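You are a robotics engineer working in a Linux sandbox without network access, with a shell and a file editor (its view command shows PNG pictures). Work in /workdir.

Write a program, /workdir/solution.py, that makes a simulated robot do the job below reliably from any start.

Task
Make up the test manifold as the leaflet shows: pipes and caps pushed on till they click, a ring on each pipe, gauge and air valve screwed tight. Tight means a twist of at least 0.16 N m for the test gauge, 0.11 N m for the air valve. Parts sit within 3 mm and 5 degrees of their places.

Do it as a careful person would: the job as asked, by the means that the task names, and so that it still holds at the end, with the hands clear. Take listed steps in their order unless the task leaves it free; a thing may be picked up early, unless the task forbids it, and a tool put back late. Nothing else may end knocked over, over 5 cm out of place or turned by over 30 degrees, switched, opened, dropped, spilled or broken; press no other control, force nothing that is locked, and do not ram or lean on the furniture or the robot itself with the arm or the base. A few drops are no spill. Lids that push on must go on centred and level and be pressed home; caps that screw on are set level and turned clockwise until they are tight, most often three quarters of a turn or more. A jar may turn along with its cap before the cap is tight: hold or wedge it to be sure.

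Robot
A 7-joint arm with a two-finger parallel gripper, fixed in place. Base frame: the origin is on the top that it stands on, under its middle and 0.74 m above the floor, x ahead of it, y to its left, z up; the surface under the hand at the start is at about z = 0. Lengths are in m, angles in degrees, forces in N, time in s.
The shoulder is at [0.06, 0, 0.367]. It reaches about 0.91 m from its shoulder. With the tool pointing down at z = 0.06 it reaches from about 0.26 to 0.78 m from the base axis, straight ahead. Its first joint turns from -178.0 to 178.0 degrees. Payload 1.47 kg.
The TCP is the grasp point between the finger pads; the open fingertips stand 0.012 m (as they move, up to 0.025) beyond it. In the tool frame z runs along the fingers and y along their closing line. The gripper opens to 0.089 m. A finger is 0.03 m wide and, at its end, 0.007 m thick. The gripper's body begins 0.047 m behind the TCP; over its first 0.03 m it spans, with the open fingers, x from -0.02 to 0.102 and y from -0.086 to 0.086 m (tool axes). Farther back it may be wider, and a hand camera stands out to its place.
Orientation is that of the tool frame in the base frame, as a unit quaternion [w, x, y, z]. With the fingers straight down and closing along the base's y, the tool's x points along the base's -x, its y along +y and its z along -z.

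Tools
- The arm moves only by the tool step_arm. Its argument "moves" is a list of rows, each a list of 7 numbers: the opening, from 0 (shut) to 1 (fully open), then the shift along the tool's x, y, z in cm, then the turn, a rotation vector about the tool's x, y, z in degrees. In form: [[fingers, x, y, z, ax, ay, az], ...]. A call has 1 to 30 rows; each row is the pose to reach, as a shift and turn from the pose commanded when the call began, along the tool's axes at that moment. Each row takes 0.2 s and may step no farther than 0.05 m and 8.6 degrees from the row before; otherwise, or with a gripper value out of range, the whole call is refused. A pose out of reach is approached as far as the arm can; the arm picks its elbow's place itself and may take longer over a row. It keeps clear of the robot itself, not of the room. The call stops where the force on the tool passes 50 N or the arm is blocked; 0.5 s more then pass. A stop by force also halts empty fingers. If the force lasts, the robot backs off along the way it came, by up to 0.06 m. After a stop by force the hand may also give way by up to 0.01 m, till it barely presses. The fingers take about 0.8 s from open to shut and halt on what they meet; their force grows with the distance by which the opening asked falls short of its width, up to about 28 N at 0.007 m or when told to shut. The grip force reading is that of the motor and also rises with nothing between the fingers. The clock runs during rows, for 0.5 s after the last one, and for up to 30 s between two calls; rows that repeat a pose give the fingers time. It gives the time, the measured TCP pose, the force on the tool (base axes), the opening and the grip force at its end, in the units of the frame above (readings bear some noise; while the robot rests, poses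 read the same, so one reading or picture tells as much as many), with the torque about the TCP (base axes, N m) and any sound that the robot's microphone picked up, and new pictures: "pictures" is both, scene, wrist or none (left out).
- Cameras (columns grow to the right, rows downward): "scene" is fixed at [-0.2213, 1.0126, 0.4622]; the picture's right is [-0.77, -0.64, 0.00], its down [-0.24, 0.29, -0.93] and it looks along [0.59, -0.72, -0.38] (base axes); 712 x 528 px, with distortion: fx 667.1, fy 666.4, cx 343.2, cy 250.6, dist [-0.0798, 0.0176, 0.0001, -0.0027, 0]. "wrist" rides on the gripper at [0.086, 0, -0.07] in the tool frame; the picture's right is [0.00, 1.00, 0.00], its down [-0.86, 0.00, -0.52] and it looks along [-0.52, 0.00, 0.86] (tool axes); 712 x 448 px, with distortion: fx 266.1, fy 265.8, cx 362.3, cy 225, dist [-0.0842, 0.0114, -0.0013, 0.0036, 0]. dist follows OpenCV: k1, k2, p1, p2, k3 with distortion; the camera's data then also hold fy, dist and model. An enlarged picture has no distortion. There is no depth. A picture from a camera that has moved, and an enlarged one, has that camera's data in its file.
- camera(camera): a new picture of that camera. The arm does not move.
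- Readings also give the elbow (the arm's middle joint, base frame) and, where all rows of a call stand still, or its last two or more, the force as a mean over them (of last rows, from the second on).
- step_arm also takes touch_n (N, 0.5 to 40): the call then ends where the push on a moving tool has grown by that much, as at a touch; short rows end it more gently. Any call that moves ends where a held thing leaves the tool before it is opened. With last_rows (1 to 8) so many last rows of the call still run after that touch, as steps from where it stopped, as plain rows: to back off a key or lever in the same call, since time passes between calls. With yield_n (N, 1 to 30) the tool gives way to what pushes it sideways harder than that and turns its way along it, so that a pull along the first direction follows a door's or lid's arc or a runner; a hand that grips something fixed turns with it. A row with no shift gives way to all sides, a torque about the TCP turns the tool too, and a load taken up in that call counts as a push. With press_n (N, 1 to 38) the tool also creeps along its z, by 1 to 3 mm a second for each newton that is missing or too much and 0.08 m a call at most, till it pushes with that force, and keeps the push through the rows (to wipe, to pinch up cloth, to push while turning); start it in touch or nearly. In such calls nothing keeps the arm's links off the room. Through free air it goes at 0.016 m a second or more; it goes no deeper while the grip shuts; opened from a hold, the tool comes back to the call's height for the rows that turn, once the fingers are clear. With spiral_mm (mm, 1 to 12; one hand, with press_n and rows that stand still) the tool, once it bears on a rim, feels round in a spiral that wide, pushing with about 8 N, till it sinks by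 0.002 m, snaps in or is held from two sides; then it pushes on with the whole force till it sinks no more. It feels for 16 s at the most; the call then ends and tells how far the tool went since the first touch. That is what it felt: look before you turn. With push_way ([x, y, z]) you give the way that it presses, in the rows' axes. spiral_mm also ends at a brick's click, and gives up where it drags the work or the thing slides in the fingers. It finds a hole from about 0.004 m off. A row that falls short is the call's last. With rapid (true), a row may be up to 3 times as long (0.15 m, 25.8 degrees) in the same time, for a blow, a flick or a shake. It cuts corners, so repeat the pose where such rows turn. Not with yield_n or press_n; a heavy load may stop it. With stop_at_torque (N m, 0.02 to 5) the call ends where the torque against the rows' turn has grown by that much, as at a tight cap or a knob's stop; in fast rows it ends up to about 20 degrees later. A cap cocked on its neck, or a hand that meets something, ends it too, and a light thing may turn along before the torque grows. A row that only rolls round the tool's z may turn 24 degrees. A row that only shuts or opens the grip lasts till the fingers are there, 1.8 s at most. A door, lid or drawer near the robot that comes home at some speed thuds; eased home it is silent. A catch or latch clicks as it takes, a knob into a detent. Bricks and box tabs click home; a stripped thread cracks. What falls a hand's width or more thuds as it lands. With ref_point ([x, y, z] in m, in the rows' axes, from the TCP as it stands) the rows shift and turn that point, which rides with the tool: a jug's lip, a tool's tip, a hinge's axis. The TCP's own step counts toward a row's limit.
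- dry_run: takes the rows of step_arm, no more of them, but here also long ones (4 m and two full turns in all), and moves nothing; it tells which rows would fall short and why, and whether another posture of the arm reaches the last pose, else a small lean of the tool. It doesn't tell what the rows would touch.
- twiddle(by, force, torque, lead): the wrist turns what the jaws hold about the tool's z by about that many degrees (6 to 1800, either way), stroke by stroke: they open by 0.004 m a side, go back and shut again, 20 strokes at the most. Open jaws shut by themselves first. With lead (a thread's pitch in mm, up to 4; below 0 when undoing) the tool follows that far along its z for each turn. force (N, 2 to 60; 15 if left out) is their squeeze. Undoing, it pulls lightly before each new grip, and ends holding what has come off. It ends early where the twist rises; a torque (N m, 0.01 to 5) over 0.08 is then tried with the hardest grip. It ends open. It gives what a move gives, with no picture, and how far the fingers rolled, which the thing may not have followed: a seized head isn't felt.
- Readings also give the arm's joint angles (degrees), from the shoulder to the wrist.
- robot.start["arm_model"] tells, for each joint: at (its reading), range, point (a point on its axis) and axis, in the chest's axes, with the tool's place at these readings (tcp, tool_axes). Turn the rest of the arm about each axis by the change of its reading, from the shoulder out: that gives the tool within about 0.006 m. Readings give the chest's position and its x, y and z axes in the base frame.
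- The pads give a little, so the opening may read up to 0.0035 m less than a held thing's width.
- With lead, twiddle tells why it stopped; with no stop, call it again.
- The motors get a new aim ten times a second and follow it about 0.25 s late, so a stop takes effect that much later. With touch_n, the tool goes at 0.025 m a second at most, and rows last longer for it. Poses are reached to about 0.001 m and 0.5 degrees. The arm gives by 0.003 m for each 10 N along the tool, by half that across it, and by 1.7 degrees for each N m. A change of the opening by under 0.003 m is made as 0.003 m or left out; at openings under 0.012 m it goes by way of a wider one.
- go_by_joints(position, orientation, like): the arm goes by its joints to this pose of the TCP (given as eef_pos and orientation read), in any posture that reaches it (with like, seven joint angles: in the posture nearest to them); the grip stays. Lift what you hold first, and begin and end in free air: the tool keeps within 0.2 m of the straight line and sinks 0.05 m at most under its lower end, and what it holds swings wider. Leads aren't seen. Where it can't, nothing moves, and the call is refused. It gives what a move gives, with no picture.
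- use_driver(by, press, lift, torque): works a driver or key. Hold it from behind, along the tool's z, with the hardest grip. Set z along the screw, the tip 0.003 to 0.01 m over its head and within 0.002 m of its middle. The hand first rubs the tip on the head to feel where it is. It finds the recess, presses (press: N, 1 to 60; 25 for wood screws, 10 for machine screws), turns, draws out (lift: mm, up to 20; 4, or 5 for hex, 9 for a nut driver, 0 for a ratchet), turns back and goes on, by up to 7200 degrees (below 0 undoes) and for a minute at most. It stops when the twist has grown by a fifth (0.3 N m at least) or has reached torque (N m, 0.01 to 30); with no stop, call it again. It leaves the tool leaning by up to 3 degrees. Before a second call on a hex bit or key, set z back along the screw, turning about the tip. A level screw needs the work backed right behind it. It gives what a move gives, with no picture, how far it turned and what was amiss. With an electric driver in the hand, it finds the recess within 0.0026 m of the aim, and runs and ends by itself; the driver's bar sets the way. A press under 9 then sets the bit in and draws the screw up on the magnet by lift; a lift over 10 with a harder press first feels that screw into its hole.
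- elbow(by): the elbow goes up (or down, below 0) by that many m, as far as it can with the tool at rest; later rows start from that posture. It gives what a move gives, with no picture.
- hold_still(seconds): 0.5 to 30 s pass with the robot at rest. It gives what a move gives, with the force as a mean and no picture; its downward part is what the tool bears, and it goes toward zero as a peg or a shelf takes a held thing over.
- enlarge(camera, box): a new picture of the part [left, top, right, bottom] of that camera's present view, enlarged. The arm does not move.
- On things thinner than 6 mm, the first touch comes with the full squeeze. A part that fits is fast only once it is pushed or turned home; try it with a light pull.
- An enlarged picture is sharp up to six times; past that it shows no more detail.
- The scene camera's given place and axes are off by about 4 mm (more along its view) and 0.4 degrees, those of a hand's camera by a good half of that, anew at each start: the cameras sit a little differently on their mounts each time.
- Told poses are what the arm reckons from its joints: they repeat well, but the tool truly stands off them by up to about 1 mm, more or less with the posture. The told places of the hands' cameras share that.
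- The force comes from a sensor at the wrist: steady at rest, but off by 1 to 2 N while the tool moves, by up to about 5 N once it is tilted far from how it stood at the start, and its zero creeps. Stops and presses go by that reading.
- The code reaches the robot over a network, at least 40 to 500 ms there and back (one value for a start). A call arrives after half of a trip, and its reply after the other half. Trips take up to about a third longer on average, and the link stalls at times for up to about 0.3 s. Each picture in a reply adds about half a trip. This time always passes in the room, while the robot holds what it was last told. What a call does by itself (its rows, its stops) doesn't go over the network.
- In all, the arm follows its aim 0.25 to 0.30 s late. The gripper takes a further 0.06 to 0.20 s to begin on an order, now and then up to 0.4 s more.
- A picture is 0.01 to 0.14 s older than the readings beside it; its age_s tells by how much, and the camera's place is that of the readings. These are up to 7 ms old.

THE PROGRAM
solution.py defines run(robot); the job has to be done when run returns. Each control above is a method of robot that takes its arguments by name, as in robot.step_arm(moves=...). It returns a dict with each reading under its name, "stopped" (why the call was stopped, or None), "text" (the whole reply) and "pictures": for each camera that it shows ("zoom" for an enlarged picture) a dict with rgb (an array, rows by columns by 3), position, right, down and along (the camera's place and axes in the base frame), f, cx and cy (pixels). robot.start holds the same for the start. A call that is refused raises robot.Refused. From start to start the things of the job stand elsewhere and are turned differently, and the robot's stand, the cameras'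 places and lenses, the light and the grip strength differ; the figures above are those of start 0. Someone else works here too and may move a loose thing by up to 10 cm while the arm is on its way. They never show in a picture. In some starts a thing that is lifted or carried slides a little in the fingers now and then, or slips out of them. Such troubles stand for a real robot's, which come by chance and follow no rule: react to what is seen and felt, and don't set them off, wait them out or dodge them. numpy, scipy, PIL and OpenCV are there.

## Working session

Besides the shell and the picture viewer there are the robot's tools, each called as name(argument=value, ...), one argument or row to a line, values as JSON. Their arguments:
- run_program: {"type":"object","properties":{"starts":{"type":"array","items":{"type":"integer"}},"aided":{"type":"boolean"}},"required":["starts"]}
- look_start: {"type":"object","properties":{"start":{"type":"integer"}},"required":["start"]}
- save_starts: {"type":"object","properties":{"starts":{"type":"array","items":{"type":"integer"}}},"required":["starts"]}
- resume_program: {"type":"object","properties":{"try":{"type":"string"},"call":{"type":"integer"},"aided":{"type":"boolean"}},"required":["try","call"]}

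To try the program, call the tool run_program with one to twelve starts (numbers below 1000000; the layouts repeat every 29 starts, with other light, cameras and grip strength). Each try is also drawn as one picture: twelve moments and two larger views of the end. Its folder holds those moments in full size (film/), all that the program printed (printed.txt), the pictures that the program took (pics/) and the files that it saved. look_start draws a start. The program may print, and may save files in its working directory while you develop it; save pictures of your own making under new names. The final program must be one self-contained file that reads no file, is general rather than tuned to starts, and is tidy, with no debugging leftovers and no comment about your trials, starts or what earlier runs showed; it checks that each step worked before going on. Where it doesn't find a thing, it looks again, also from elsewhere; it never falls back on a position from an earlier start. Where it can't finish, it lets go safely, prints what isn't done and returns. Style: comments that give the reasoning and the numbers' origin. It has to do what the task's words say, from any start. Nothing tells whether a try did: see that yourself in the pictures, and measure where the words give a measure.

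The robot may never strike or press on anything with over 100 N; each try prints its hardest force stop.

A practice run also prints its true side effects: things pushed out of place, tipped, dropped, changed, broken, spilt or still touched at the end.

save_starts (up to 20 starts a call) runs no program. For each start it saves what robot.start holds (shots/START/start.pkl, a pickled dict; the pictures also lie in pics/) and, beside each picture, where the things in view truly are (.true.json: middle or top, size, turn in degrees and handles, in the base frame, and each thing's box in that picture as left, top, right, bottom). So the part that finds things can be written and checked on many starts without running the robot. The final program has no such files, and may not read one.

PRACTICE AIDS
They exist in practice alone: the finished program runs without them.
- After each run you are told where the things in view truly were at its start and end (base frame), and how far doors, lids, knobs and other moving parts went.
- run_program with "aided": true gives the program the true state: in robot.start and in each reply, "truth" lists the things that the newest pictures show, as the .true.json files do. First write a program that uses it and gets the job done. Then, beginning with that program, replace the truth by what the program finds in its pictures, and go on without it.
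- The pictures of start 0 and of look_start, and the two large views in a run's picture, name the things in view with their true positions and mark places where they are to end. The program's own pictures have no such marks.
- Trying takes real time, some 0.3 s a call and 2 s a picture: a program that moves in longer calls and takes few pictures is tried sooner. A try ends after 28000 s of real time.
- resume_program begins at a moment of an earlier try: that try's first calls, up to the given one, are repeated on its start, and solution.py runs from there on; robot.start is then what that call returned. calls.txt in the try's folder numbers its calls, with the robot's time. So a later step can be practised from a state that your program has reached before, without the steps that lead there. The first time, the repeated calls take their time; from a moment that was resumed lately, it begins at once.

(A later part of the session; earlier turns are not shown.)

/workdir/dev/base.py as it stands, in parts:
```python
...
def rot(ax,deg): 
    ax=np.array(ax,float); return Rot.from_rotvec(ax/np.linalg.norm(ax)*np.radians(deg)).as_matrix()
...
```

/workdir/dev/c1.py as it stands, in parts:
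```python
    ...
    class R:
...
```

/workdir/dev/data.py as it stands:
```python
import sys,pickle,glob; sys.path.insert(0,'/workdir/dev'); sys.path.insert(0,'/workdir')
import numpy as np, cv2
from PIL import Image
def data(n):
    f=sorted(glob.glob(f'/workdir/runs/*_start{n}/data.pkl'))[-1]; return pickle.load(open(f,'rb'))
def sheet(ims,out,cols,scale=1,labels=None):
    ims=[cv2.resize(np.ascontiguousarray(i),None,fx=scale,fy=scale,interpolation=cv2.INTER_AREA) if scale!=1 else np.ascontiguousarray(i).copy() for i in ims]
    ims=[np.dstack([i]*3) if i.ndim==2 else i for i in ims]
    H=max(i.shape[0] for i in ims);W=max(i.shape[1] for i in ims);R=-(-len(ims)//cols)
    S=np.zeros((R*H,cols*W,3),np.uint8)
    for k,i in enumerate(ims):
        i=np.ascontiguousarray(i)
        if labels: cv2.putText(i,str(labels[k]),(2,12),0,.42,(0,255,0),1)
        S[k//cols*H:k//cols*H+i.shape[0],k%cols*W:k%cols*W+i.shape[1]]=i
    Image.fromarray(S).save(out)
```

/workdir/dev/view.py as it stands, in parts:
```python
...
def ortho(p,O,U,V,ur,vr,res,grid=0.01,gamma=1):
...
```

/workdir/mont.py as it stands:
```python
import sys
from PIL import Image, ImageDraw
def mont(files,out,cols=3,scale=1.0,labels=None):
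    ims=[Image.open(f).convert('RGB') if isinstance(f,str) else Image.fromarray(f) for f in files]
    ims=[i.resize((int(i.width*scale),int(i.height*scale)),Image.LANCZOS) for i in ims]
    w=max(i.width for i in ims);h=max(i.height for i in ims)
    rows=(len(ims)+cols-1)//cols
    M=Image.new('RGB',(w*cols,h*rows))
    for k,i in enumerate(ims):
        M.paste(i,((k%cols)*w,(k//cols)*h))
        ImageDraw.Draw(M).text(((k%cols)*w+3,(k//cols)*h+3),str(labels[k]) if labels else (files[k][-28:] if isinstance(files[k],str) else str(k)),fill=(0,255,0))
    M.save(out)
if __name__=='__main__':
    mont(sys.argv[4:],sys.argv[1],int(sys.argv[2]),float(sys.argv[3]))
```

View /workdir/tmp/m.png

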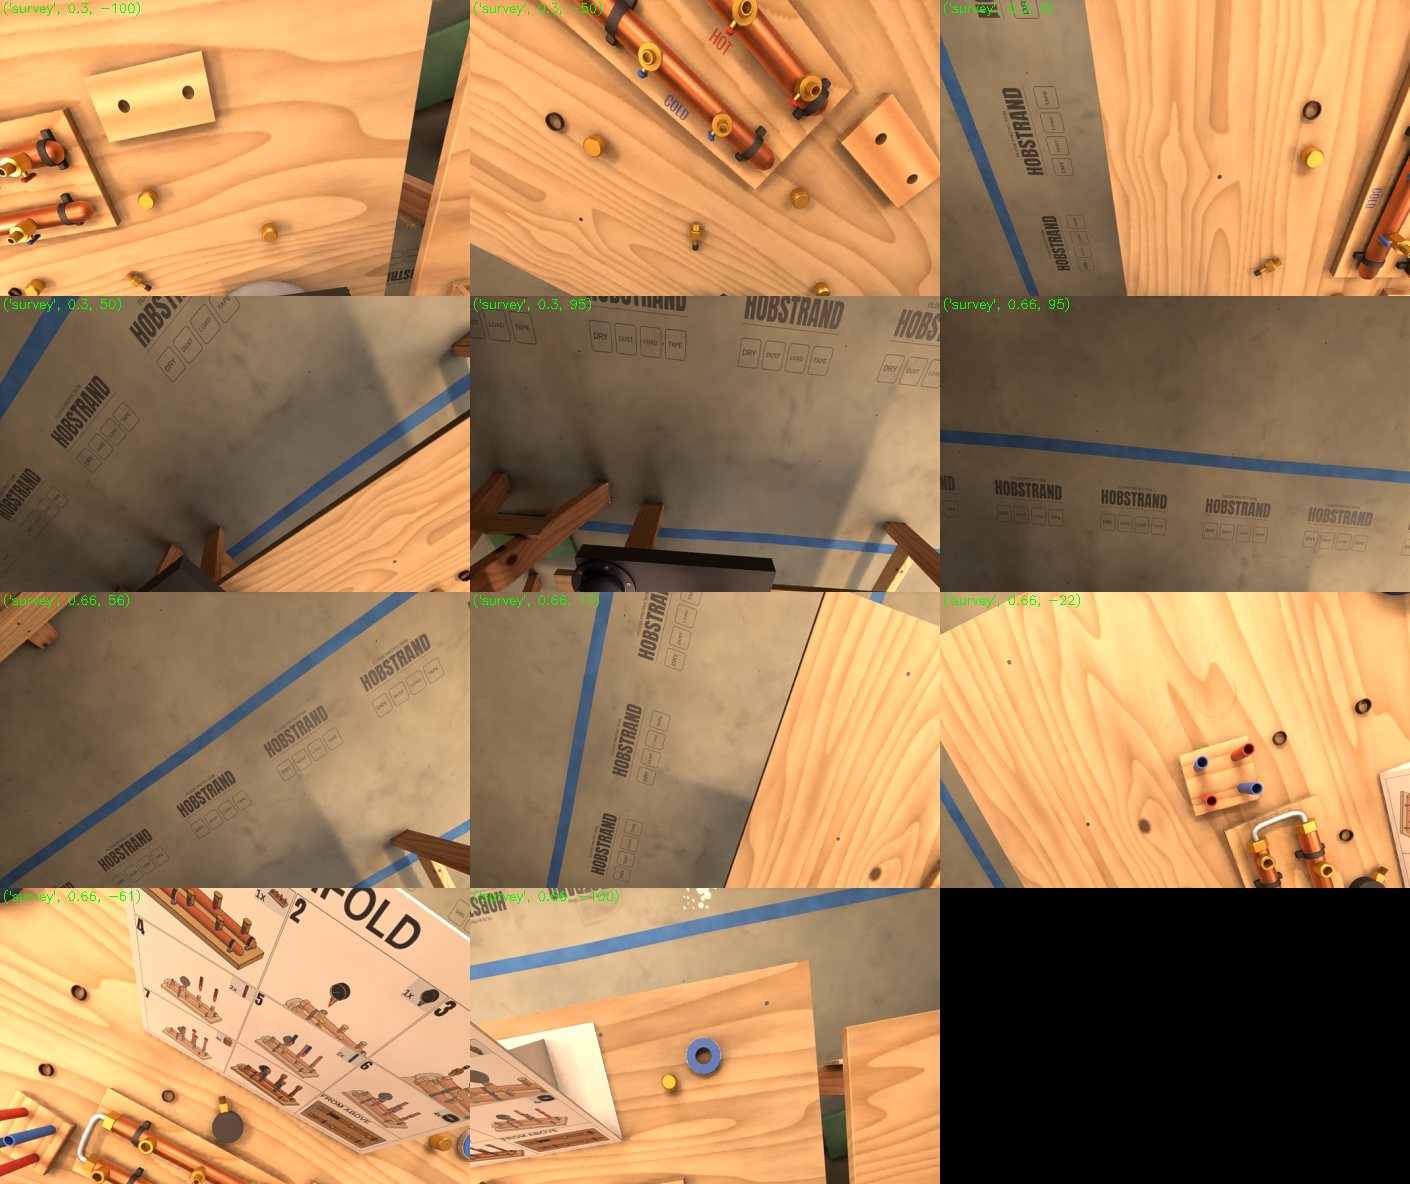

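run_program(
  starts=[2,4,7,10,13,15,16,21,24,27],
  aided=true,
)

```text
start 2: the program ran to its end; ended at 124 s after 97 calls; force stops 0; side effects: none; picture: runs/013_start2/film.png
truly, at the start (base frame, m): black crimp ring middle [0.108, 0.321, 0.004], turned 137.0 degrees; black crimp ring middle [0.072, 0.498, 0.004], turned -57.0 degrees; black crimp ring middle [0.085, 0.454, 0.004], turned -150.0 degrees; black crimp ring middle [0.136, 0.516, 0.004], turned -80.0 degrees; blue pipe stub middle [0.289, 0.55, 0.061], turned -103.0 degrees; blue pipe stub middle [0.335, 0.487, 0.061], turned -103.0 degrees; red pipe stub middle [0.277, 0.501, 0.061], turned -103.0 degrees; red pipe stub middle [0.347, 0.536, 0.061], turned -103.0 degrees; push-fit cap middle [0.132, 0.262, 0.014], turned -40.0 degrees; push-fit cap middle [0.393, -0.031, 0.014], turned -89.0 degrees; push-fit cap middle [0.386, 0.266, 0.014], turned 31.0 degrees; push-fit cap middle [0.388, 0.151, 0.014], turned 68.0 degrees; test gauge middle [0.361, -0.178, 0.012], turned 168.0 degrees; air valve middle [0.197, -0.152, 0.009], turned 61.0 degrees; leaflet middle [0.527, 0.268, 0.133], turned -87.0 degrees; gauge block middle [0.32, -0.01, 0.01], turned -90.0 degrees
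truly, at the end (base frame, m): black crimp ring middle [0.108, 0.321, 0.004], turned 137.0 degrees; black crimp ring middle [0.072, 0.498, 0.004], turned -57.0 degrees; black crimp ring middle [0.085, 0.454, 0.004], turned -150.0 degrees; black crimp ring middle [0.136, 0.516, 0.004], turned -80.0 degrees; blue pipe stub middle [0.289, 0.55, 0.061], turned -103.0 degrees; blue pipe stub middle [0.335, 0.487, 0.061], turned -103.0 degrees; red pipe stub middle [0.277, 0.501, 0.061], turned -103.0 degrees; red pipe stub middle [0.347, 0.536, 0.061], turned -103.0 degrees; push-fit cap middle [0.132, 0.262, 0.014], turned -40.0 degrees; push-fit cap middle [0.393, -0.031, 0.014], turned -89.0 degrees; push-fit cap middle [0.386, 0.266, 0.014], turned 31.0 degrees; push-fit cap middle [0.388, 0.151, 0.014], turned 68.0 degrees; test gauge middle [0.361, -0.178, 0.012], turned 168.0 degrees; air valve middle [0.197, -0.152, 0.009], turned 61.0 degrees; peg block middle [0.312, 0.518, 0.017], turned -103.0 degrees; manifold board middle [0.25, 0.27, 0.041], turned -90.0 degrees

start 4: the program ran to its end; ended at 148 s after 92 calls; force stops 0; side effects: none; picture: runs/013_start4/film.png
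truly, at the start (base frame, m): black crimp ring middle [0.238, -0.066, 0.004], turned 93.0 degrees; black crimp ring middle [0.368, 0.278, 0.004], turned 117.0 degrees; black crimp ring middle [0.188, -0.168, 0.004], turned -142.0 degrees; black crimp ring middle [0.291, 0.285, 0.004], turned 115.0 degrees; blue pipe stub middle [0.327, 0.155, 0.061], turned -97.0 degrees; blue pipe stub middle [0.38, 0.097, 0.061], turned -97.0 degrees; red pipe stub middle [0.321, 0.105, 0.061], turned -97.0 degrees; red pipe stub middle [0.387, 0.147, 0.061], turned -97.0 degrees; push-fit cap middle [0.196, 0.03, 0.014], turned 8.0 degrees; push-fit cap middle [0.137, -0.396, 0.014], turned 97.0 degrees; push-fit cap middle [0.546, -0.419, 0.014], turned -77.0 degrees; push-fit cap middle [0.18, -0.119, 0.014], turned -54.0 degrees; test gauge middle [0.453, -0.555, 0.012], turned -28.0 degrees; air valve middle [0.34, -0.372, 0.009], turned -133.0 degrees; gauge block middle [0.42, -0.41, 0.01], turned -90.0 degrees; manifold board middle [0.35, -0.13, 0.041], turned -90.0 degrees
truly, at the end (base frame, m): black crimp ring middle [0.238, -0.066, 0.004], turned 93.0 degrees; black crimp ring middle [0.368, 0.278, 0.004], turned 117.0 degrees; black crimp ring middle [0.188, -0.168, 0.004], turned -142.0 degrees; black crimp ring middle [0.291, 0.285, 0.004], turned 115.0 degrees; blue pipe stub middle [0.327, 0.155, 0.061], turned -97.0 degrees; blue pipe stub middle [0.38, 0.097, 0.061], turned -97.0 degrees; red pipe stub middle [0.321, 0.105, 0.061], turned -97.0 degrees; red pipe stub middle [0.387, 0.147, 0.061], turned -97.0 degrees; push-fit cap middle [0.196, 0.03, 0.014], turned 8.0 degrees; push-fit cap middle [0.137, -0.396, 0.014], turned 97.0 degrees; push-fit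 cap middle [0.546, -0.419, 0.014], turned -77.0 degrees; push-fit cap middle [0.18, -0.119, 0.014], turned -54.0 degrees; test gauge middle [0.453, -0.555, 0.012], turned -28.0 degrees; air valve middle [0.34, -0.372, 0.009], turned -133.0 degrees; peg block middle [0.354, 0.126, 0.017], turned -97.0 degrees; manifold board middle [0.35, -0.13, 0.041], turned -90.0 degrees

start 7: the program ran to its end; ended at 159 s after 103 calls; force stops 0; side effects: none; picture: runs/013_start7/film.png
truly, at the start (base frame, m): black crimp ring middle [0.421, 0.443, 0.004], turned -47.0 degrees; black crimp ring middle [0.369, 0.694, 0.004], turned 28.0 degrees; black crimp ring middle [0.091, 0.559, 0.004], turned 2.0 degrees; black crimp ring middle [0.114, 0.459, 0.004], turned 90.0 degrees; blue pipe stub middle [0.235, 0.6, 0.061], turned -103.0 degrees; blue pipe stub middle [0.283, 0.537, 0.061], turned -103.0 degrees; red pipe stub middle [0.224, 0.551, 0.061], turned -103.0 degrees; red pipe stub middle [0.294, 0.586, 0.061], turned -103.0 degrees; push-fit cap middle [0.345, -0.069, 0.014], turned 15.0 degrees; push-fit cap middle [0.186, 0.267, 0.014], turned -9.0 degrees; push-fit cap middle [0.451, 0.046, 0.014], turned 35.0 degrees; test gauge middle [0.327, 0.094, 0.039], turned -89.0 degrees; air valve middle [0.295, -0.034, 0.009], turned 167.0 degrees; peg block middle [0.259, 0.569, 0.017], turned -103.0 degrees; manifold board middle [0.3, 0.32, 0.041], turned -90.0 degrees
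truly, at the end (base frame, m): black crimp ring middle [0.421, 0.443, 0.004], turned -47.0 degrees; black crimp ring middle [0.369, 0.694, 0.004], turned 28.0 degrees; black crimp ring middle [0.091, 0.559, 0.004], turned 2.0 degrees; black crimp ring middle [0.114, 0.459, 0.004], turned 90.0 degrees; blue pipe stub middle [0.235, 0.6, 0.061], turned -103.0 degrees; blue pipe stub middle [0.283, 0.537, 0.061], turned -103.0 degrees; red pipe stub middle [0.224, 0.551, 0.061], turned -103.0 degrees; red pipe stub middle [0.294, 0.586, 0.061], turned -103.0 degrees; push-fit cap middle [0.176, 0.028, 0.014], turned -56.0 degrees; push-fit cap middle [0.345, -0.069, 0.014], turned 15.0 degrees; push-fit cap middle [0.186, 0.267, 0.014], turned -9.0 degrees; push-fit cap middle [0.451, 0.046, 0.014], turned 35.0 degrees; test gauge middle [0.327, 0.094, 0.039], turned -89.0 degrees; air valve middle [0.295, -0.034, 0.009], turned 167.0 degrees; peg block middle [0.259, 0.569, 0.017], turned -103.0 degrees; manifold board middle [0.3, 0.32, 0.041], turned -90.0 degrees

start 10: the program ran to its end; ended at 119 s after 94 calls; force stops 0; side effects: none; picture: runs/013_start10/film.png
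truly, at the start (base frame, m): black crimp ring middle [0.226, 0.462, 0.004], turned 74.0 degrees; black crimp ring middle [0.238, 0.395, 0.004], turned -143.0 degrees; black crimp ring middle [0.154, 0.391, 0.004], turned 42.0 degrees; black crimp ring middle [0.196, 0.625, 0.004], turned -5.0 degrees; blue pipe stub middle [0.376, 0.592, 0.061], turned -94.0 degrees; blue pipe stub middle [0.432, 0.538, 0.061], turned -94.0 degrees; red pipe stub middle [0.372, 0.542, 0.061], turned -94.0 degrees; red pipe stub middle [0.436, 0.588, 0.061], turned -94.0 degrees; push-fit cap middle [0.228, 0.214, 0.014], turned -132.0 degrees; push-fit cap middle [0.502, 0.227, 0.014], turned -172.0 degrees; push-fit cap middle [0.24, 0.342, 0.014], turned -79.0 degrees; push-fit cap middle [0.18, 0.028, 0.014], turned 178.0 degrees; test gauge middle [0.304, 0.061, 0.012], turned -52.0 degrees; air valve middle [0.479, 0.299, 0.009], turned -170.0 degrees; leaflet middle [0.639, 0.325, 0.133], turned -88.0 degrees; manifold board middle [0.35, 0.32, 0.041], turned -90.0 degrees
truly, at the end (base frame, m): black crimp ring middle [0.226, 0.462, 0.004], turned 74.0 degrees; black crimp ring middle [0.238, 0.395, 0.004], turned -143.0 degrees; black crimp ring middle [0.154, 0.391, 0.004], turned 42.0 degrees; black crimp ring middle [0.196, 0.625, 0.004], turned -5.0 degrees; blue pipe stub middle [0.376, 0.592, 0.061], turned -94.0 degrees; blue pipe stub middle [0.432, 0.538, 0.061], turned -94.0 degrees; red pipe stub middle [0.372, 0.542, 0.061], turned -94.0 degrees; red pipe stub middle [0.436, 0.588, 0.061], turned -94.0 degrees; push-fit cap middle [0.228, 0.214, 0.014], turned -132.0 degrees; push-fit cap middle [0.502, 0.227, 0.014], turned -172.0 degrees; push-fit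 cap middle [0.24, 0.342, 0.014], turned -79.0 degrees; push-fit cap middle [0.18, 0.028, 0.014], turned 178.0 degrees; test gauge middle [0.304, 0.061, 0.012], turned -52.0 degrees; air valve middle [0.479, 0.299, 0.009], turned -170.0 degrees; peg block middle [0.404, 0.565, 0.017], turned -94.0 degrees; blue tape roll middle [0.64, 0.77, 0.024], turned -90.0 degrees

start 13: the program ran to its end; ended at 116 s after 87 calls; force stops 0; side effects: none; picture: runs/013_start13/film.png
truly, at the start (base frame, m): black crimp ring middle [0.106, 0.368, 0.004], turned -10.0 degrees; black crimp ring middle [0.24, 0.454, 0.004], turned 46.0 degrees; black crimp ring middle [0.23, 0.514, 0.004], turned 169.0 degrees; black crimp ring middle [0.489, 0.66, 0.004], turned -6.0 degrees; blue pipe stub middle [0.387, 0.535, 0.061], turned -74.0 degrees; blue pipe stub middle [0.458, 0.504, 0.061], turned -74.0 degrees; red pipe stub middle [0.4, 0.487, 0.061], turned -74.0 degrees; red pipe stub middle [0.444, 0.552, 0.061], turned -74.0 degrees; push-fit cap middle [0.238, 0.09, 0.014], turned -155.0 degrees; push-fit cap middle [0.27, 0.03, 0.014], turned 58.0 degrees; push-fit cap middle [0.23, 0.184, 0.014], turned 136.0 degrees; push-fit cap middle [0.259, -0.065, 0.014], turned 102.0 degrees; test gauge middle [0.32, -0.194, 0.012], turned -175.0 degrees; air valve middle [0.473, 0.184, 0.009], turned 42.0 degrees; gauge block middle [0.42, -0.01, 0.01], turned -90.0 degrees; manifold board middle [0.35, 0.27, 0.041], turned -90.0 degrees
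truly, at the end (base frame, m): black crimp ring middle [0.106, 0.368, 0.004], turned -10.0 degrees; black crimp ring middle [0.24, 0.454, 0.004], turned 46.0 degrees; black crimp ring middle [0.23, 0.514, 0.004], turned 169.0 degrees; black crimp ring middle [0.489, 0.66, 0.004], turned -6.0 degrees; blue pipe stub middle [0.387, 0.535, 0.061], turned -74.0 degrees; blue pipe stub middle [0.458, 0.504, 0.061], turned -74.0 degrees; red pipe stub middle [0.4, 0.487, 0.061], turned -74.0 degrees; red pipe stub middle [0.444, 0.552, 0.061], turned -74.0 degrees; push-fit cap middle [0.238, 0.09, 0.014], turned -155.0 degrees; push-fit cap middle [0.27, 0.03, 0.014], turned 58.0 degrees; push-fit cap middle [0.23, 0.184, 0.014], turned 136.0 degrees; push-fit cap middle [0.259, -0.065, 0.014], turned 102.0 degrees; test gauge middle [0.32, -0.194, 0.012], turned -175.0 degrees; air valve middle [0.473, 0.184, 0.009], turned 42.0 degrees; peg block middle [0.422, 0.52, 0.017], turned -74.0 degrees; manifold board middle [0.35, 0.27, 0.041], turned -90.0 degrees

start 15: the program ran to its end; ended at 123 s after 87 calls; force stops 0; side effects: none; picture: runs/013_start15/film.png
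truly, at the start (base frame, m): black crimp ring middle [0.426, 0.449, 0.004], turned 138.0 degrees; black crimp ring middle [0.226, 0.391, 0.004], turned 25.0 degrees; black crimp ring middle [0.372, 0.457, 0.004], turned -78.0 degrees; black crimp ring middle [0.459, 0.329, 0.004], turned 152.0 degrees; blue pipe stub middle [0.33, 0.379, 0.061], turned -120.0 degrees; blue pipe stub middle [0.357, 0.306, 0.061], turned -120.0 degrees; red pipe stub middle [0.305, 0.336, 0.061], turned -120.0 degrees; red pipe stub middle [0.382, 0.349, 0.061], turned -120.0 degrees; push-fit cap middle [0.282, -0.217, 0.014], turned -1.0 degrees; push-fit cap middle [0.209, -0.198, 0.014], turned -38.0 degrees; push-fit cap middle [0.338, -0.201, 0.014], turned 52.0 degrees; push-fit cap middle [0.206, -0.25, 0.014], turned -73.0 degrees; test gauge middle [0.404, -0.351, 0.012], turned 92.0 degrees; air valve middle [0.524, -0.172, 0.009], turned -8.0 degrees; manifold board middle [0.35, 0.07, 0.041], turned -90.0 degrees; peg block middle [0.343, 0.343, 0.017], turned -120.0 degrees
truly, at the end (base frame, m): black crimp ring middle [0.426, 0.449, 0.004], turned 138.0 degrees; black crimp ring middle [0.226, 0.391, 0.004], turned 25.0 degrees; black crimp ring middle [0.372, 0.457, 0.004], turned -78.0 degrees; black crimp ring middle [0.459, 0.329, 0.004], turned 152.0 degrees; blue pipe stub middle [0.33, 0.379, 0.061], turned -120.0 degrees; blue pipe stub middle [0.357, 0.306, 0.061], turned -120.0 degrees; red pipe stub middle [0.305, 0.336, 0.061], turned -120.0 degrees; red pipe stub middle [0.382, 0.349, 0.061], turned -120.0 degrees; push-fit cap middle [0.282, -0.217, 0.014], turned -1.0 degrees; push-fit cap middle [0.209, -0.198, 0.014], turned -38.0 degrees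; push-fit cap middle [0.338, -0.201, 0.014], turned 52.0 degrees; test gauge middle [0.404, -0.351, 0.012], turned 92.0 degrees; air valve middle [0.524, -0.172, 0.009], turned -8.0 degrees; peg block middle [0.343, 0.343, 0.017], turned -120.0 degrees; manifold board middle [0.35, 0.07, 0.041], turned -90.0 degrees; leaflet middle [0.623, 0.119, 0.133], turned -84.0 degrees

start 16: the program ran to its end; ended at 116 s after 81 calls; force stops 0; side effects: none; picture: runs/013_start16/film.png
truly, at the start (base frame, m): black crimp ring middle [0.223, 0.371, 0.004], turned 149.0 degrees; black crimp ring middle [0.14, 0.34, 0.004], turned -29.0 degrees; black crimp ring middle [0.306, 0.43, 0.004], turned 32.0 degrees; black crimp ring middle [0.495, 0.271, 0.004], turned -176.0 degrees; blue pipe stub middle [0.394, 0.514, 0.061], turned -111.0 degrees; blue pipe stub middle [0.432, 0.446, 0.061], turned -111.0 degrees; red pipe stub middle [0.376, 0.467, 0.061], turned -111.0 degrees; red pipe stub middle [0.45, 0.492, 0.061], turned -111.0 degrees; push-fit cap middle [0.154, 0.265, 0.014], turned -102.0 degrees; push-fit cap middle [0.236, 0.287, 0.014], turned -57.0 degrees; push-fit cap middle [0.467, 0.067, 0.014], turned 95.0 degrees; push-fit cap middle [0.424, -0.12, 0.014], turned -148.0 degrees; test gauge middle [0.296, -0.154, 0.039], turned 152.0 degrees; air valve middle [0.259, -0.06, 0.009], turned 19.0 degrees; manifold board middle [0.35, 0.17, 0.041], turned -90.0 degrees; peg block middle [0.413, 0.48, 0.017], turned -111.0 degrees
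truly, at the end (base frame, m): black crimp ring middle [0.223, 0.371, 0.004], turned 149.0 degrees; black crimp ring middle [0.14, 0.34, 0.004], turned -29.0 degrees; black crimp ring middle [0.306, 0.43, 0.004], turned 32.0 degrees; black crimp ring middle [0.495, 0.271, 0.004], turned -176.0 degrees; blue pipe stub middle [0.394, 0.514, 0.061], turned -111.0 degrees; blue pipe stub middle [0.432, 0.446, 0.061], turned -111.0 degrees; red pipe stub middle [0.376, 0.467, 0.061], turned -111.0 degrees; red pipe stub middle [0.45, 0.492, 0.061], turned -111.0 degrees; push-fit cap middle [0.154, 0.265, 0.014], turned -102.0 degrees; push-fit cap middle [0.236, 0.287, 0.014], turned -57.0 degrees; push-fit cap middle [0.467, 0.067, 0.014], turned 95.0 degrees; push-fit cap middle [0.424, -0.12, 0.014], turned -148.0 degrees; test gauge middle [0.296, -0.154, 0.039], turned 152.0 degrees; air valve middle [0.259, -0.06, 0.009], turned 19.0 degrees; peg block middle [0.413, 0.48, 0.017], turned -111.0 degrees; leaflet middle [0.629, 0.17, 0.133], turned -90.0 degrees

start 21: the program ran to its end; ended at 155 s after 91 calls; force stops 0; side effects: none; picture: runs/013_start21/film.png
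truly, at the start (base frame, m): black crimp ring middle [0.09, 0.57, 0.004], turned -46.0 degrees; black crimp ring middle [0.178, 0.663, 0.004], turned 119.0 degrees; black crimp ring middle [0.193, 0.325, 0.004], turned 35.0 degrees; black crimp ring middle [0.458, 0.412, 0.004], turned -163.0 degrees; blue pipe stub middle [0.371, 0.665, 0.061], turned -98.0 degrees; blue pipe stub middle [0.424, 0.608, 0.061], turned -98.0 degrees; red pipe stub middle [0.364, 0.616, 0.061], turned -98.0 degrees; red pipe stub middle [0.43, 0.657, 0.061], turned -98.0 degrees; push-fit cap middle [0.096, 0.26, 0.014], turned 53.0 degrees; push-fit cap middle [0.376, -0.024, 0.014], turned 146.0 degrees; push-fit cap middle [0.166, 0.16, 0.014], turned 53.0 degrees; push-fit cap middle [0.229, 0.217, 0.014], turned -92.0 degrees; test gauge middle [0.358, 0.059, 0.012], turned -147.0 degrees; air valve middle [0.236, 0.096, 0.009], turned 91.0 degrees; manifold board middle [0.35, 0.37, 0.041], turned -90.0 degrees
truly, at the end (base frame, m): black crimp ring middle [0.09, 0.57, 0.004], turned -46.0 degrees; black crimp ring middle [0.178, 0.663, 0.004], turned 119.0 degrees; black crimp ring middle [0.193, 0.325, 0.004], turned 35.0 degrees; black crimp ring middle [0.458, 0.412, 0.004], turned -163.0 degrees; blue pipe stub middle [0.371, 0.665, 0.061], turned -98.0 degrees; blue pipe stub middle [0.424, 0.608, 0.061], turned -98.0 degrees; red pipe stub middle [0.364, 0.616, 0.061], turned -98.0 degrees; red pipe stub middle [0.43, 0.657, 0.061], turned -98.0 degrees; push-fit cap middle [0.096, 0.26, 0.014], turned 53.0 degrees; push-fit cap middle [0.376, -0.024, 0.014], turned 146.0 degrees; push-fit cap middle [0.166, 0.16, 0.014], turned 53.0 degrees; push-fit cap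 middle [0.229, 0.217, 0.014], turned -92.0 degrees; test gauge middle [0.358, 0.059, 0.012], turned -147.0 degrees; air valve middle [0.236, 0.096, 0.009], turned 91.0 degrees; peg block middle [0.397, 0.637, 0.017], turned -98.0 degrees; blue tape roll middle [0.64, 0.82, 0.024], turned -90.0 degrees

start 24: the program ran to its end; ended at 110 s after 76 calls; force stops 0; side effects: none; picture: runs/013_start24/film.png
truly, at the start (base frame, m): black crimp ring middle [0.234, -0.173, 0.004], turned 74.0 degrees; black crimp ring middle [0.243, 0.082, 0.004], turned 140.0 degrees; black crimp ring middle [0.196, 0.062, 0.004], turned 125.0 degrees; black crimp ring middle [0.282, -0.095, 0.004], turned 162.0 degrees; blue pipe stub middle [0.38, 0.16, 0.061], turned -49.0 degrees; blue pipe stub middle [0.458, 0.162, 0.061], turned -49.0 degrees; red pipe stub middle [0.413, 0.123, 0.061], turned -49.0 degrees; red pipe stub middle [0.425, 0.2, 0.061], turned -49.0 degrees; push-fit cap middle [0.545, -0.376, 0.014], turned 144.0 degrees; push-fit cap middle [0.762, -0.415, 0.014], turned 1.0 degrees; push-fit cap middle [0.684, -0.16, 0.014], turned -87.0 degrees; push-fit cap middle [0.44, -0.245, 0.014], turned 27.0 degrees; test gauge middle [0.441, -0.359, 0.012], turned 75.0 degrees; air valve middle [0.63, -0.104, 0.009], turned -79.0 degrees; manifold board middle [0.481, -0.127, 0.041], turned -45.0 degrees
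truly, at the end (base frame, m): black crimp ring middle [0.234, -0.173, 0.004], turned 74.0 degrees; black crimp ring middle [0.243, 0.082, 0.004], turned 140.0 degrees; black crimp ring middle [0.196, 0.062, 0.004], turned 125.0 degrees; black crimp ring middle [0.282, -0.095, 0.004], turned 162.0 degrees; blue pipe stub middle [0.38, 0.16, 0.061], turned -49.0 degrees; blue pipe stub middle [0.458, 0.162, 0.061], turned -49.0 degrees; red pipe stub middle [0.413, 0.123, 0.061], turned -49.0 degrees; red pipe stub middle [0.425, 0.2, 0.061], turned -49.0 degrees; push-fit cap middle [0.545, -0.376, 0.014], turned 144.0 degrees; push-fit cap middle [0.762, -0.415, 0.014], turned 1.0 degrees; push-fit cap middle [0.684, -0.16, 0.014], turned -87.0 degrees; push-fit cap middle [0.44, -0.245, 0.014], turned 27.0 degrees; test gauge middle [0.441, -0.359, 0.012], turned 75.0 degrees; air valve middle [0.63, -0.104, 0.009], turned -79.0 degrees; peg block middle [0.419, 0.161, 0.017], turned -49.0 degrees; manifold board middle [0.481, -0.127, 0.041], turned -45.0 degrees

start 27: the program ran to its end; ended at 161 s after 96 calls; force stops 0; side effects: none; picture: runs/013_start27/film.png
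truly, at the start (base frame, m): black crimp ring middle [0.169, 0.529, 0.004], turned -152.0 degrees; black crimp ring middle [0.12, 0.522, 0.004], turned -107.0 degrees; black crimp ring middle [0.452, 0.49, 0.004], turned -81.0 degrees; black crimp ring middle [0.435, 0.273, 0.004], turned 131.0 degrees; blue pipe stub middle [0.328, 0.609, 0.061], turned -93.0 degrees; blue pipe stub middle [0.386, 0.556, 0.061], turned -93.0 degrees; red pipe stub middle [0.326, 0.559, 0.061], turned -93.0 degrees; red pipe stub middle [0.388, 0.606, 0.061], turned -93.0 degrees; push-fit cap middle [0.134, 0.263, 0.014], turned 125.0 degrees; push-fit cap middle [0.213, -0.043, 0.014], turned -101.0 degrees; push-fit cap middle [0.197, 0.077, 0.014], turned -25.0 degrees; test gauge middle [0.516, 0.016, 0.012], turned 99.0 degrees; air valve middle [0.288, 0.029, 0.009], turned 144.0 degrees; manifold board middle [0.3, 0.32, 0.041], turned -90.0 degrees
truly, at the end (base frame, m): black crimp ring middle [0.169, 0.529, 0.004], turned -152.0 degrees; black crimp ring middle [0.12, 0.522, 0.004], turned -107.0 degrees; black crimp ring middle [0.452, 0.49, 0.004], turned -81.0 degrees; black crimp ring middle [0.435, 0.273, 0.004], turned 131.0 degrees; blue pipe stub middle [0.328, 0.609, 0.061], turned -93.0 degrees; blue pipe stub middle [0.386, 0.556, 0.061], turned -93.0 degrees; red pipe stub middle [0.326, 0.559, 0.061], turned -93.0 degrees; red pipe stub middle [0.388, 0.606, 0.061], turned -93.0 degrees; push-fit cap middle [0.134, 0.263, 0.014], turned 125.0 degrees; push-fit cap middle [0.213, -0.043, 0.014], turned -101.0 degrees; push-fit cap middle [0.197, 0.077, 0.014], turned -25.0 degrees; test gauge middle [0.516, 0.016, 0.012], turned 99.0 degrees; air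 valve middle [0.288, 0.029, 0.009], turned 144.0 degrees; peg block middle [0.357, 0.583, 0.017], turned -93.0 degrees; blue tape roll middle [0.59, 0.77, 0.024], turned -90.0 degrees; manifold board middle [0.3, 0.32, 0.041], turned -90.0 degrees
```

```bash
cd /workdir; grep -E "FAIL|NOVIEW|NOTRUTH" runs/013*/printed.txt | cut -c1-200; python3 -c "
import sys; sys.path.insert(0,'dev')
from data import *
S=[0,1,2,4,7,10,13,15,16,21,24,27]
ims=[];lab=[]
for n in S:
    L,T=data(n)
    b=np.array([t for t in T if t['name']=='manifold board'][0]['centre'])
    c=[l for l in L if l[0][0]=='survey']
    l=min(c,key=lambda l:np.linalg.norm(np.array([.06+l[0][1]*np.cos(np.radians(l[0][2])),l[0][1]*np.sin(np.radians(l[0][2]))])-b[:2]))
    ims.append(l[1]['rgb']);lab.append(n)
    print(n,[(t['name'],t['centre'],t['size']) for t in T if not any(w in t['name'] for w in('ring','stub','cap','gauge','valve','leaflet','board','peg','tape'))])
sheet(ims,'tmp/m.png',3,.66,lab)
"
```

```text
runs/013_start13/printed.txt:NOVIEW ('air valve', 1, [0.473, 0.184, 0.009])
runs/013_start15/printed.txt:FAIL ('black crimp ring', 0, [0.459, 0.329, 0.004]) there is no clear way for the arm
runs/013_start15/printed.txt:NOVIEW ('black crimp ring', 0, [0.459, 0.329, 0.004])
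runs/013_start16/printed.txt:NOVIEW ('black crimp ring', 1, [0.495, 0.271, 0.004])
runs/013_start16/printed.txt:FAIL ('push-fit cap', 1, [0.467, 0.067, 0.014]) there is no clear way for the arm
runs/013_start16/printed.txt:NOVIEW ('push-fit cap', 1, [0.467, 0.067, 0.014])
runs/013_start2/printed.txt:FAIL ('test gauge', 0, [0.361, -0.178, 0.012]) there is no clear way for the arm
runs/013_start2/printed.txt:FAIL ('test gauge', 0, [0.361, -0.178, 0.012]) there is no clear way for the arm
runs/013_start2/printed.txt:FAIL ('push-fit cap', 0, [0.388, 0.151, 0.014]) there is no clear way for the arm
runs/013_start2/printed.txt:NOVIEW ('push-fit cap', 1, [0.388, 0.151, 0.014])
runs/013_start24/printed.txt:FAIL ('black crimp ring', 0, [0.243, 0.082, 0.004]) there is no clear way for the arm
runs/013_start24/printed.txt:FAIL ('black crimp ring', 0, [0.243, 0.082, 0.004]) there is no clear way for the arm
runs/013_start24/printed.txt:FAIL ('black crimp ring', 0, [0.243, 0.082, 0.004]) there is no clear way for the arm
runs/013_start24/printed.txt:FAIL ('black crimp ring', 0, [0.243, 0.082, 0.004]) there is no clear way for the arm
runs/013_start24/printed.txt:FAIL ('black crimp ring', 0, [0.243, 0.082, 0.004]) there is no clear way for the arm
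runs/013_start24/printed.txt:FAIL ('black crimp ring', 0, [0.243, 0.082, 0.004]) there is no clear way for the arm
runs/013_start24/printed.txt:FAIL ('black crimp ring', 0, [0.243, 0.082, 0.004]) there is no clear way for the arm
runs/013_start24/printed.txt:NOVIEW ('black crimp ring', 0, [0.243, 0.082, 0.004])
runs/013_start24/printed.txt:FAIL ('black crimp ring', 1, [0.243, 0.082, 0.004]) there is no clear way for the arm
runs/013_start24/printed.txt:FAIL ('black crimp ring', 1, [0.243, 0.082, 0.004]) there is no clear way for the arm
runs/013_start24/printed.txt:FAIL ('black crimp ring', 1, [0.243, 0.082, 0.004]) there is no clear way for the arm
runs/013_start24/printed.txt:FAIL ('black crimp ring', 1, [0.243, 0.082, 0.004]) there is no clear way for the arm
runs/013_start24/printed.txt:FAIL ('black crimp ring', 1, [0.243, 0.082, 0.004]) there is no clear way for the arm
runs/013_start24/printed.txt:FAIL ('black crimp ring', 1, [0.243, 0.082, 0.004]) there is no clear way for the arm
runs/013_start24/printed.txt:FAIL ('black crimp ring', 1, [0.243, 0.082, 0.004]) there is no clear way for the arm
runs/013_start24/printed.txt:FAIL ('black crimp ring', 1, [0.243, 0.082, 0.004]) there is no clear way for the arm
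runs/013_start24/printed.txt:FAIL ('black crimp ring', 1, [0.243, 0.082, 0.004]) there is no clear way for the arm
runs/013_start24/printed.txt:FAIL ('black crimp ring', 1, [0.243, 0.082, 0.004]) there is no clear way for the arm
runs/013_start24/printed.txt:FAIL ('black crimp ring', 1, [0.243, 0.082, 0.004]) there is no clear way for the arm
runs/013_start24/printed.txt:FAIL ('black crimp ring', 1, [0.243, 0.082, 0.004]) there is no clear way for the arm
runs/013_start24/printed.txt:NOVIEW ('black crimp ring', 1, [0.243, 0.082, 0.004])
runs/013_start24/printed.txt:FAIL ('red pipe stub', 1, [0.413, 0.123, 0.061]) there is no clear way for the arm
runs/013_start27/printed.txt:FAIL ('test gauge', 1, [0.516, 0.016, 0.012]) there is no clear way for the arm
runs/013_start27/printed.txt:FAIL ('air valve', 0, [0.288, 0.029, 0.009]) there is no clear way for the arm
runs/013_start27/printed.txt:FAIL ('push-fit cap', 0, [0.197, 0.077, 0.014]) there is no clear way for the arm
0 [('clean filter', [0.07, -0.49, 0.2], [0.28, 0.07, 0.28]), ('green wall tile', [0.296, -0.458, 0.08], [0.15, 0.075, 0.008]), ('green wall tile', [0.296, -0.457, 0.072], [0.15, 0.075, 0.008]), ('green wall tile', [0.296, -0.458, 0.064], [0.15, 0.075, 0.008]), ('white wall tile', [0.267, -0.677, 0.088], [0.15, 0.075, 0.008]), ('white wall tile', [0.266, -0.678, 0.08], [0.15, 0.075, 0.008])]
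1 [('green wall tile', [-0.408, -0.296, 0.08], [0.15, 0.075, 0.008])]
2 [('clean filter', [-0.03, -0.54, 0.2], [0.28, 0.07, 0.28]), ('green wall tile', [0.196, -0.508, 0.08], [0.15, 0.075, 0.008]), ('green wall tile', [0.196, -0.507, 0.072], [0.15, 0.075, 0.008])]
4 [('clean filter', [0.07, -0.94, 0.2], [0.28, 0.07, 0.28])]
7 [('clean filter', [0.02, -0.49, 0.2], [0.28, 0.07, 0.28]), ('green wall tile', [0.246, -0.458, 0.08], [0.15, 0.075, 0.008]), ('green wall tile', [0.246, -0.457, 0.072], [0.15, 0.075, 0.008]), ('green wall tile', [0.246, -0.458, 0.064], [0.15, 0.075, 0.008]), ('white wall tile', [0.217, -0.677, 0.088], [0.15, 0.075, 0.008]), ('white wall tile', [0.216, -0.678, 0.08], [0.15, 0.075, 0.008])]
10 [('clean filter', [0.07, -0.49, 0.2], [0.28, 0.07, 0.28]), ('green wall tile', [0.296, -0.458, 0.08], [0.15, 0.075, 0.008]), ('green wall tile', [0.296, -0.458, 0.072], [0.15, 0.075, 0.008]), ('white wall tile', [0.267, -0.677, 0.088], [0.15, 0.075, 0.008])]
13 [('clean filter', [0.07, -0.54, 0.2], [0.28, 0.07, 0.28]), ('green wall tile', [0.296, -0.508, 0.08], [0.15, 0.075, 0.008]), ('green wall tile', [0.296, -0.507, 0.072], [0.15, 0.075, 0.008])]
15 [('clean filter', [0.07, -0.74, 0.2], [0.28, 0.07, 0.28]), ('green wall tile', [0.296, -0.708, 0.08], [0.15, 0.075, 0.008]), ('green wall tile', [0.296, -0.707, 0.072], [0.15, 0.075, 0.008])]
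16 [('clean filter', [0.07, -0.64, 0.2], [0.28, 0.07, 0.28]), ('green wall tile', [0.296, -0.608, 0.08], [0.15, 0.075, 0.008]), ('green wall tile', [0.296, -0.608, 0.072], [0.15, 0.075, 0.008])]
21 [('clean filter', [0.07, -0.44, 0.2], [0.28, 0.07, 0.28]), ('green wall tile', [0.296, -0.408, 0.08], [0.15, 0.075, 0.008]), ('green wall tile', [0.296, -0.407, 0.072], [0.15, 0.075, 0.008]), ('white wall tile', [0.267, -0.627, 0.088], [0.15, 0.075, 0.008])]
24 []
27 [('clean filter', [0.02, -0.49, 0.2], [0.28, 0.07, 0.28]), ('green wall tile', [0.246, -0.458, 0.08], [0.15, 0.075, 0.008]), ('green wall tile', [0.246, -0.458, 0.072], [0.15, 0.075, 0.008]), ('green wall tile', [0.246, -0.458, 0.064], [0.15, 0.075, 0.008]), ('white wall tile', [0.217, -0.677, 0.088], [0.15, 0.075, 0.008]), ('white wall tile', [0.216, -0.678, 0.08], [0.15, 0.075, 0.008])]
```

View /workdir/tmp/m.png

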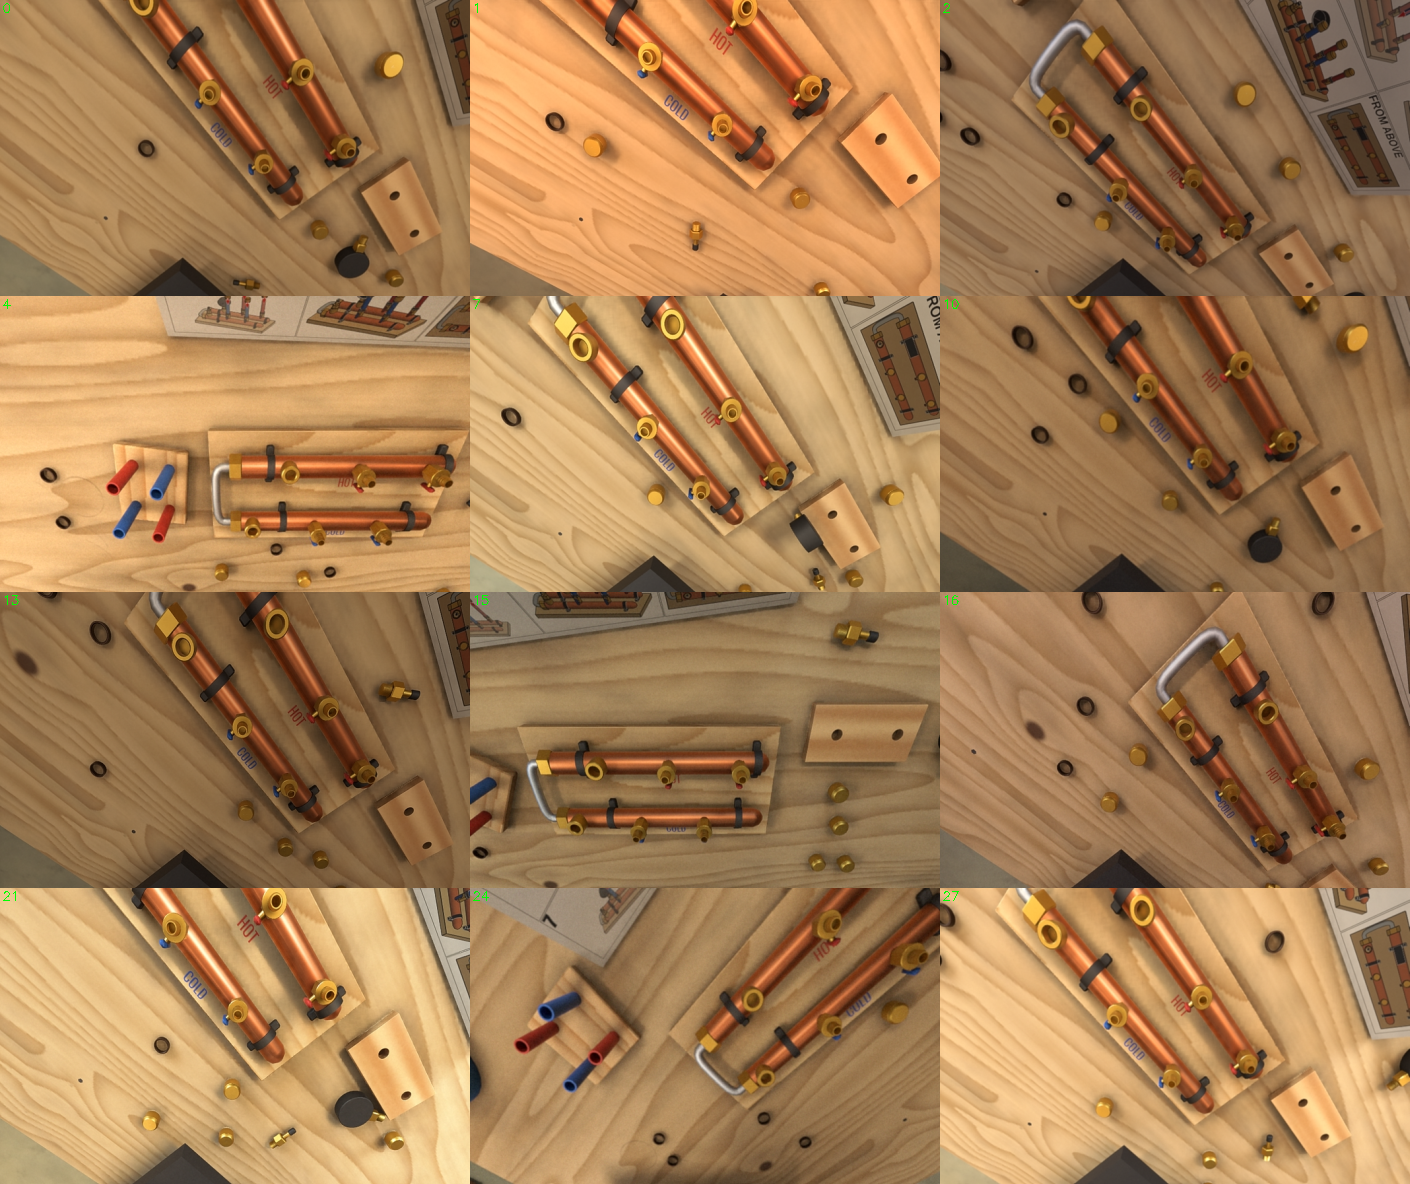

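```bash
cd /workdir; cat > tmp/t2.py <<'EOF'
import sys; sys.path.insert(0,'dev')
from data import *
from view import ortho,rot
L,T=data(15)
b=[t for t in T if t['name']=='manifold board'][0];R=rot([0,0,1],b['yaw']);O=np.array(b['centre'])*[1,1,0]
print(b)
p=[l for l in L if l[0]==('survey',.3,0)][0][1]
a=ortho(p,O+[0,0,.04],R[:,0],-R[:,1],(-.19,.19),(-.1,.1),.0003,gamma=.7)
p=[l for l in L if l[0]==('board',90)][0][1]
c=ortho(p,O+[0,0,.04],R[:,0],-R[:,1],(-.19,.19),(-.1,.1),.0003,gamma=.7)
sheet([a,c],'tmp/m.png',1)
print([t for t in T if t['name'] in('leaflet','peg block','blue tape roll','thread tape spool')])
EOF
python3 tmp/t2.py
```

```text
{'name': 'manifold board', 'centre': [0.35, 0.07, 0.041], 'size': [0.34, 0.16, 0.082], 'yaw': -90.0, 'tilt': 0, 'foot_top_z': [0.0, 0.082]}
[{'name': 'leaflet', 'centre': [0.623, 0.119, 0.133], 'size': [0.42, 0.193, 0.265], 'yaw': -84.0, 'tilt': 0, 'foot_top_z': [0.0, 0.265]}, {'name': 'peg block', 'centre': [0.343, 0.343, 0.017], 'size': [0.1, 0.11, 0.034], 'yaw': -120.0, 'tilt': 0, 'foot_top_z': [0.0, 0.034]}, {'name': 'blue tape roll', 'centre': [0.64, 0.52, 0.024], 'size': [0.116, 0.116, 0.048], 'yaw': -90.0, 'tilt': 0, 'foot_top_z': [0.0, 0.048]}, {'name': 'thread tape spool', 'centre': [0.65, -0.35, 0.008], 'size': [0.054, 0.054, 0.016], 'yaw': -90.0, 'tilt': 0, 'foot_top_z': [0.0, 0.016]}]
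```

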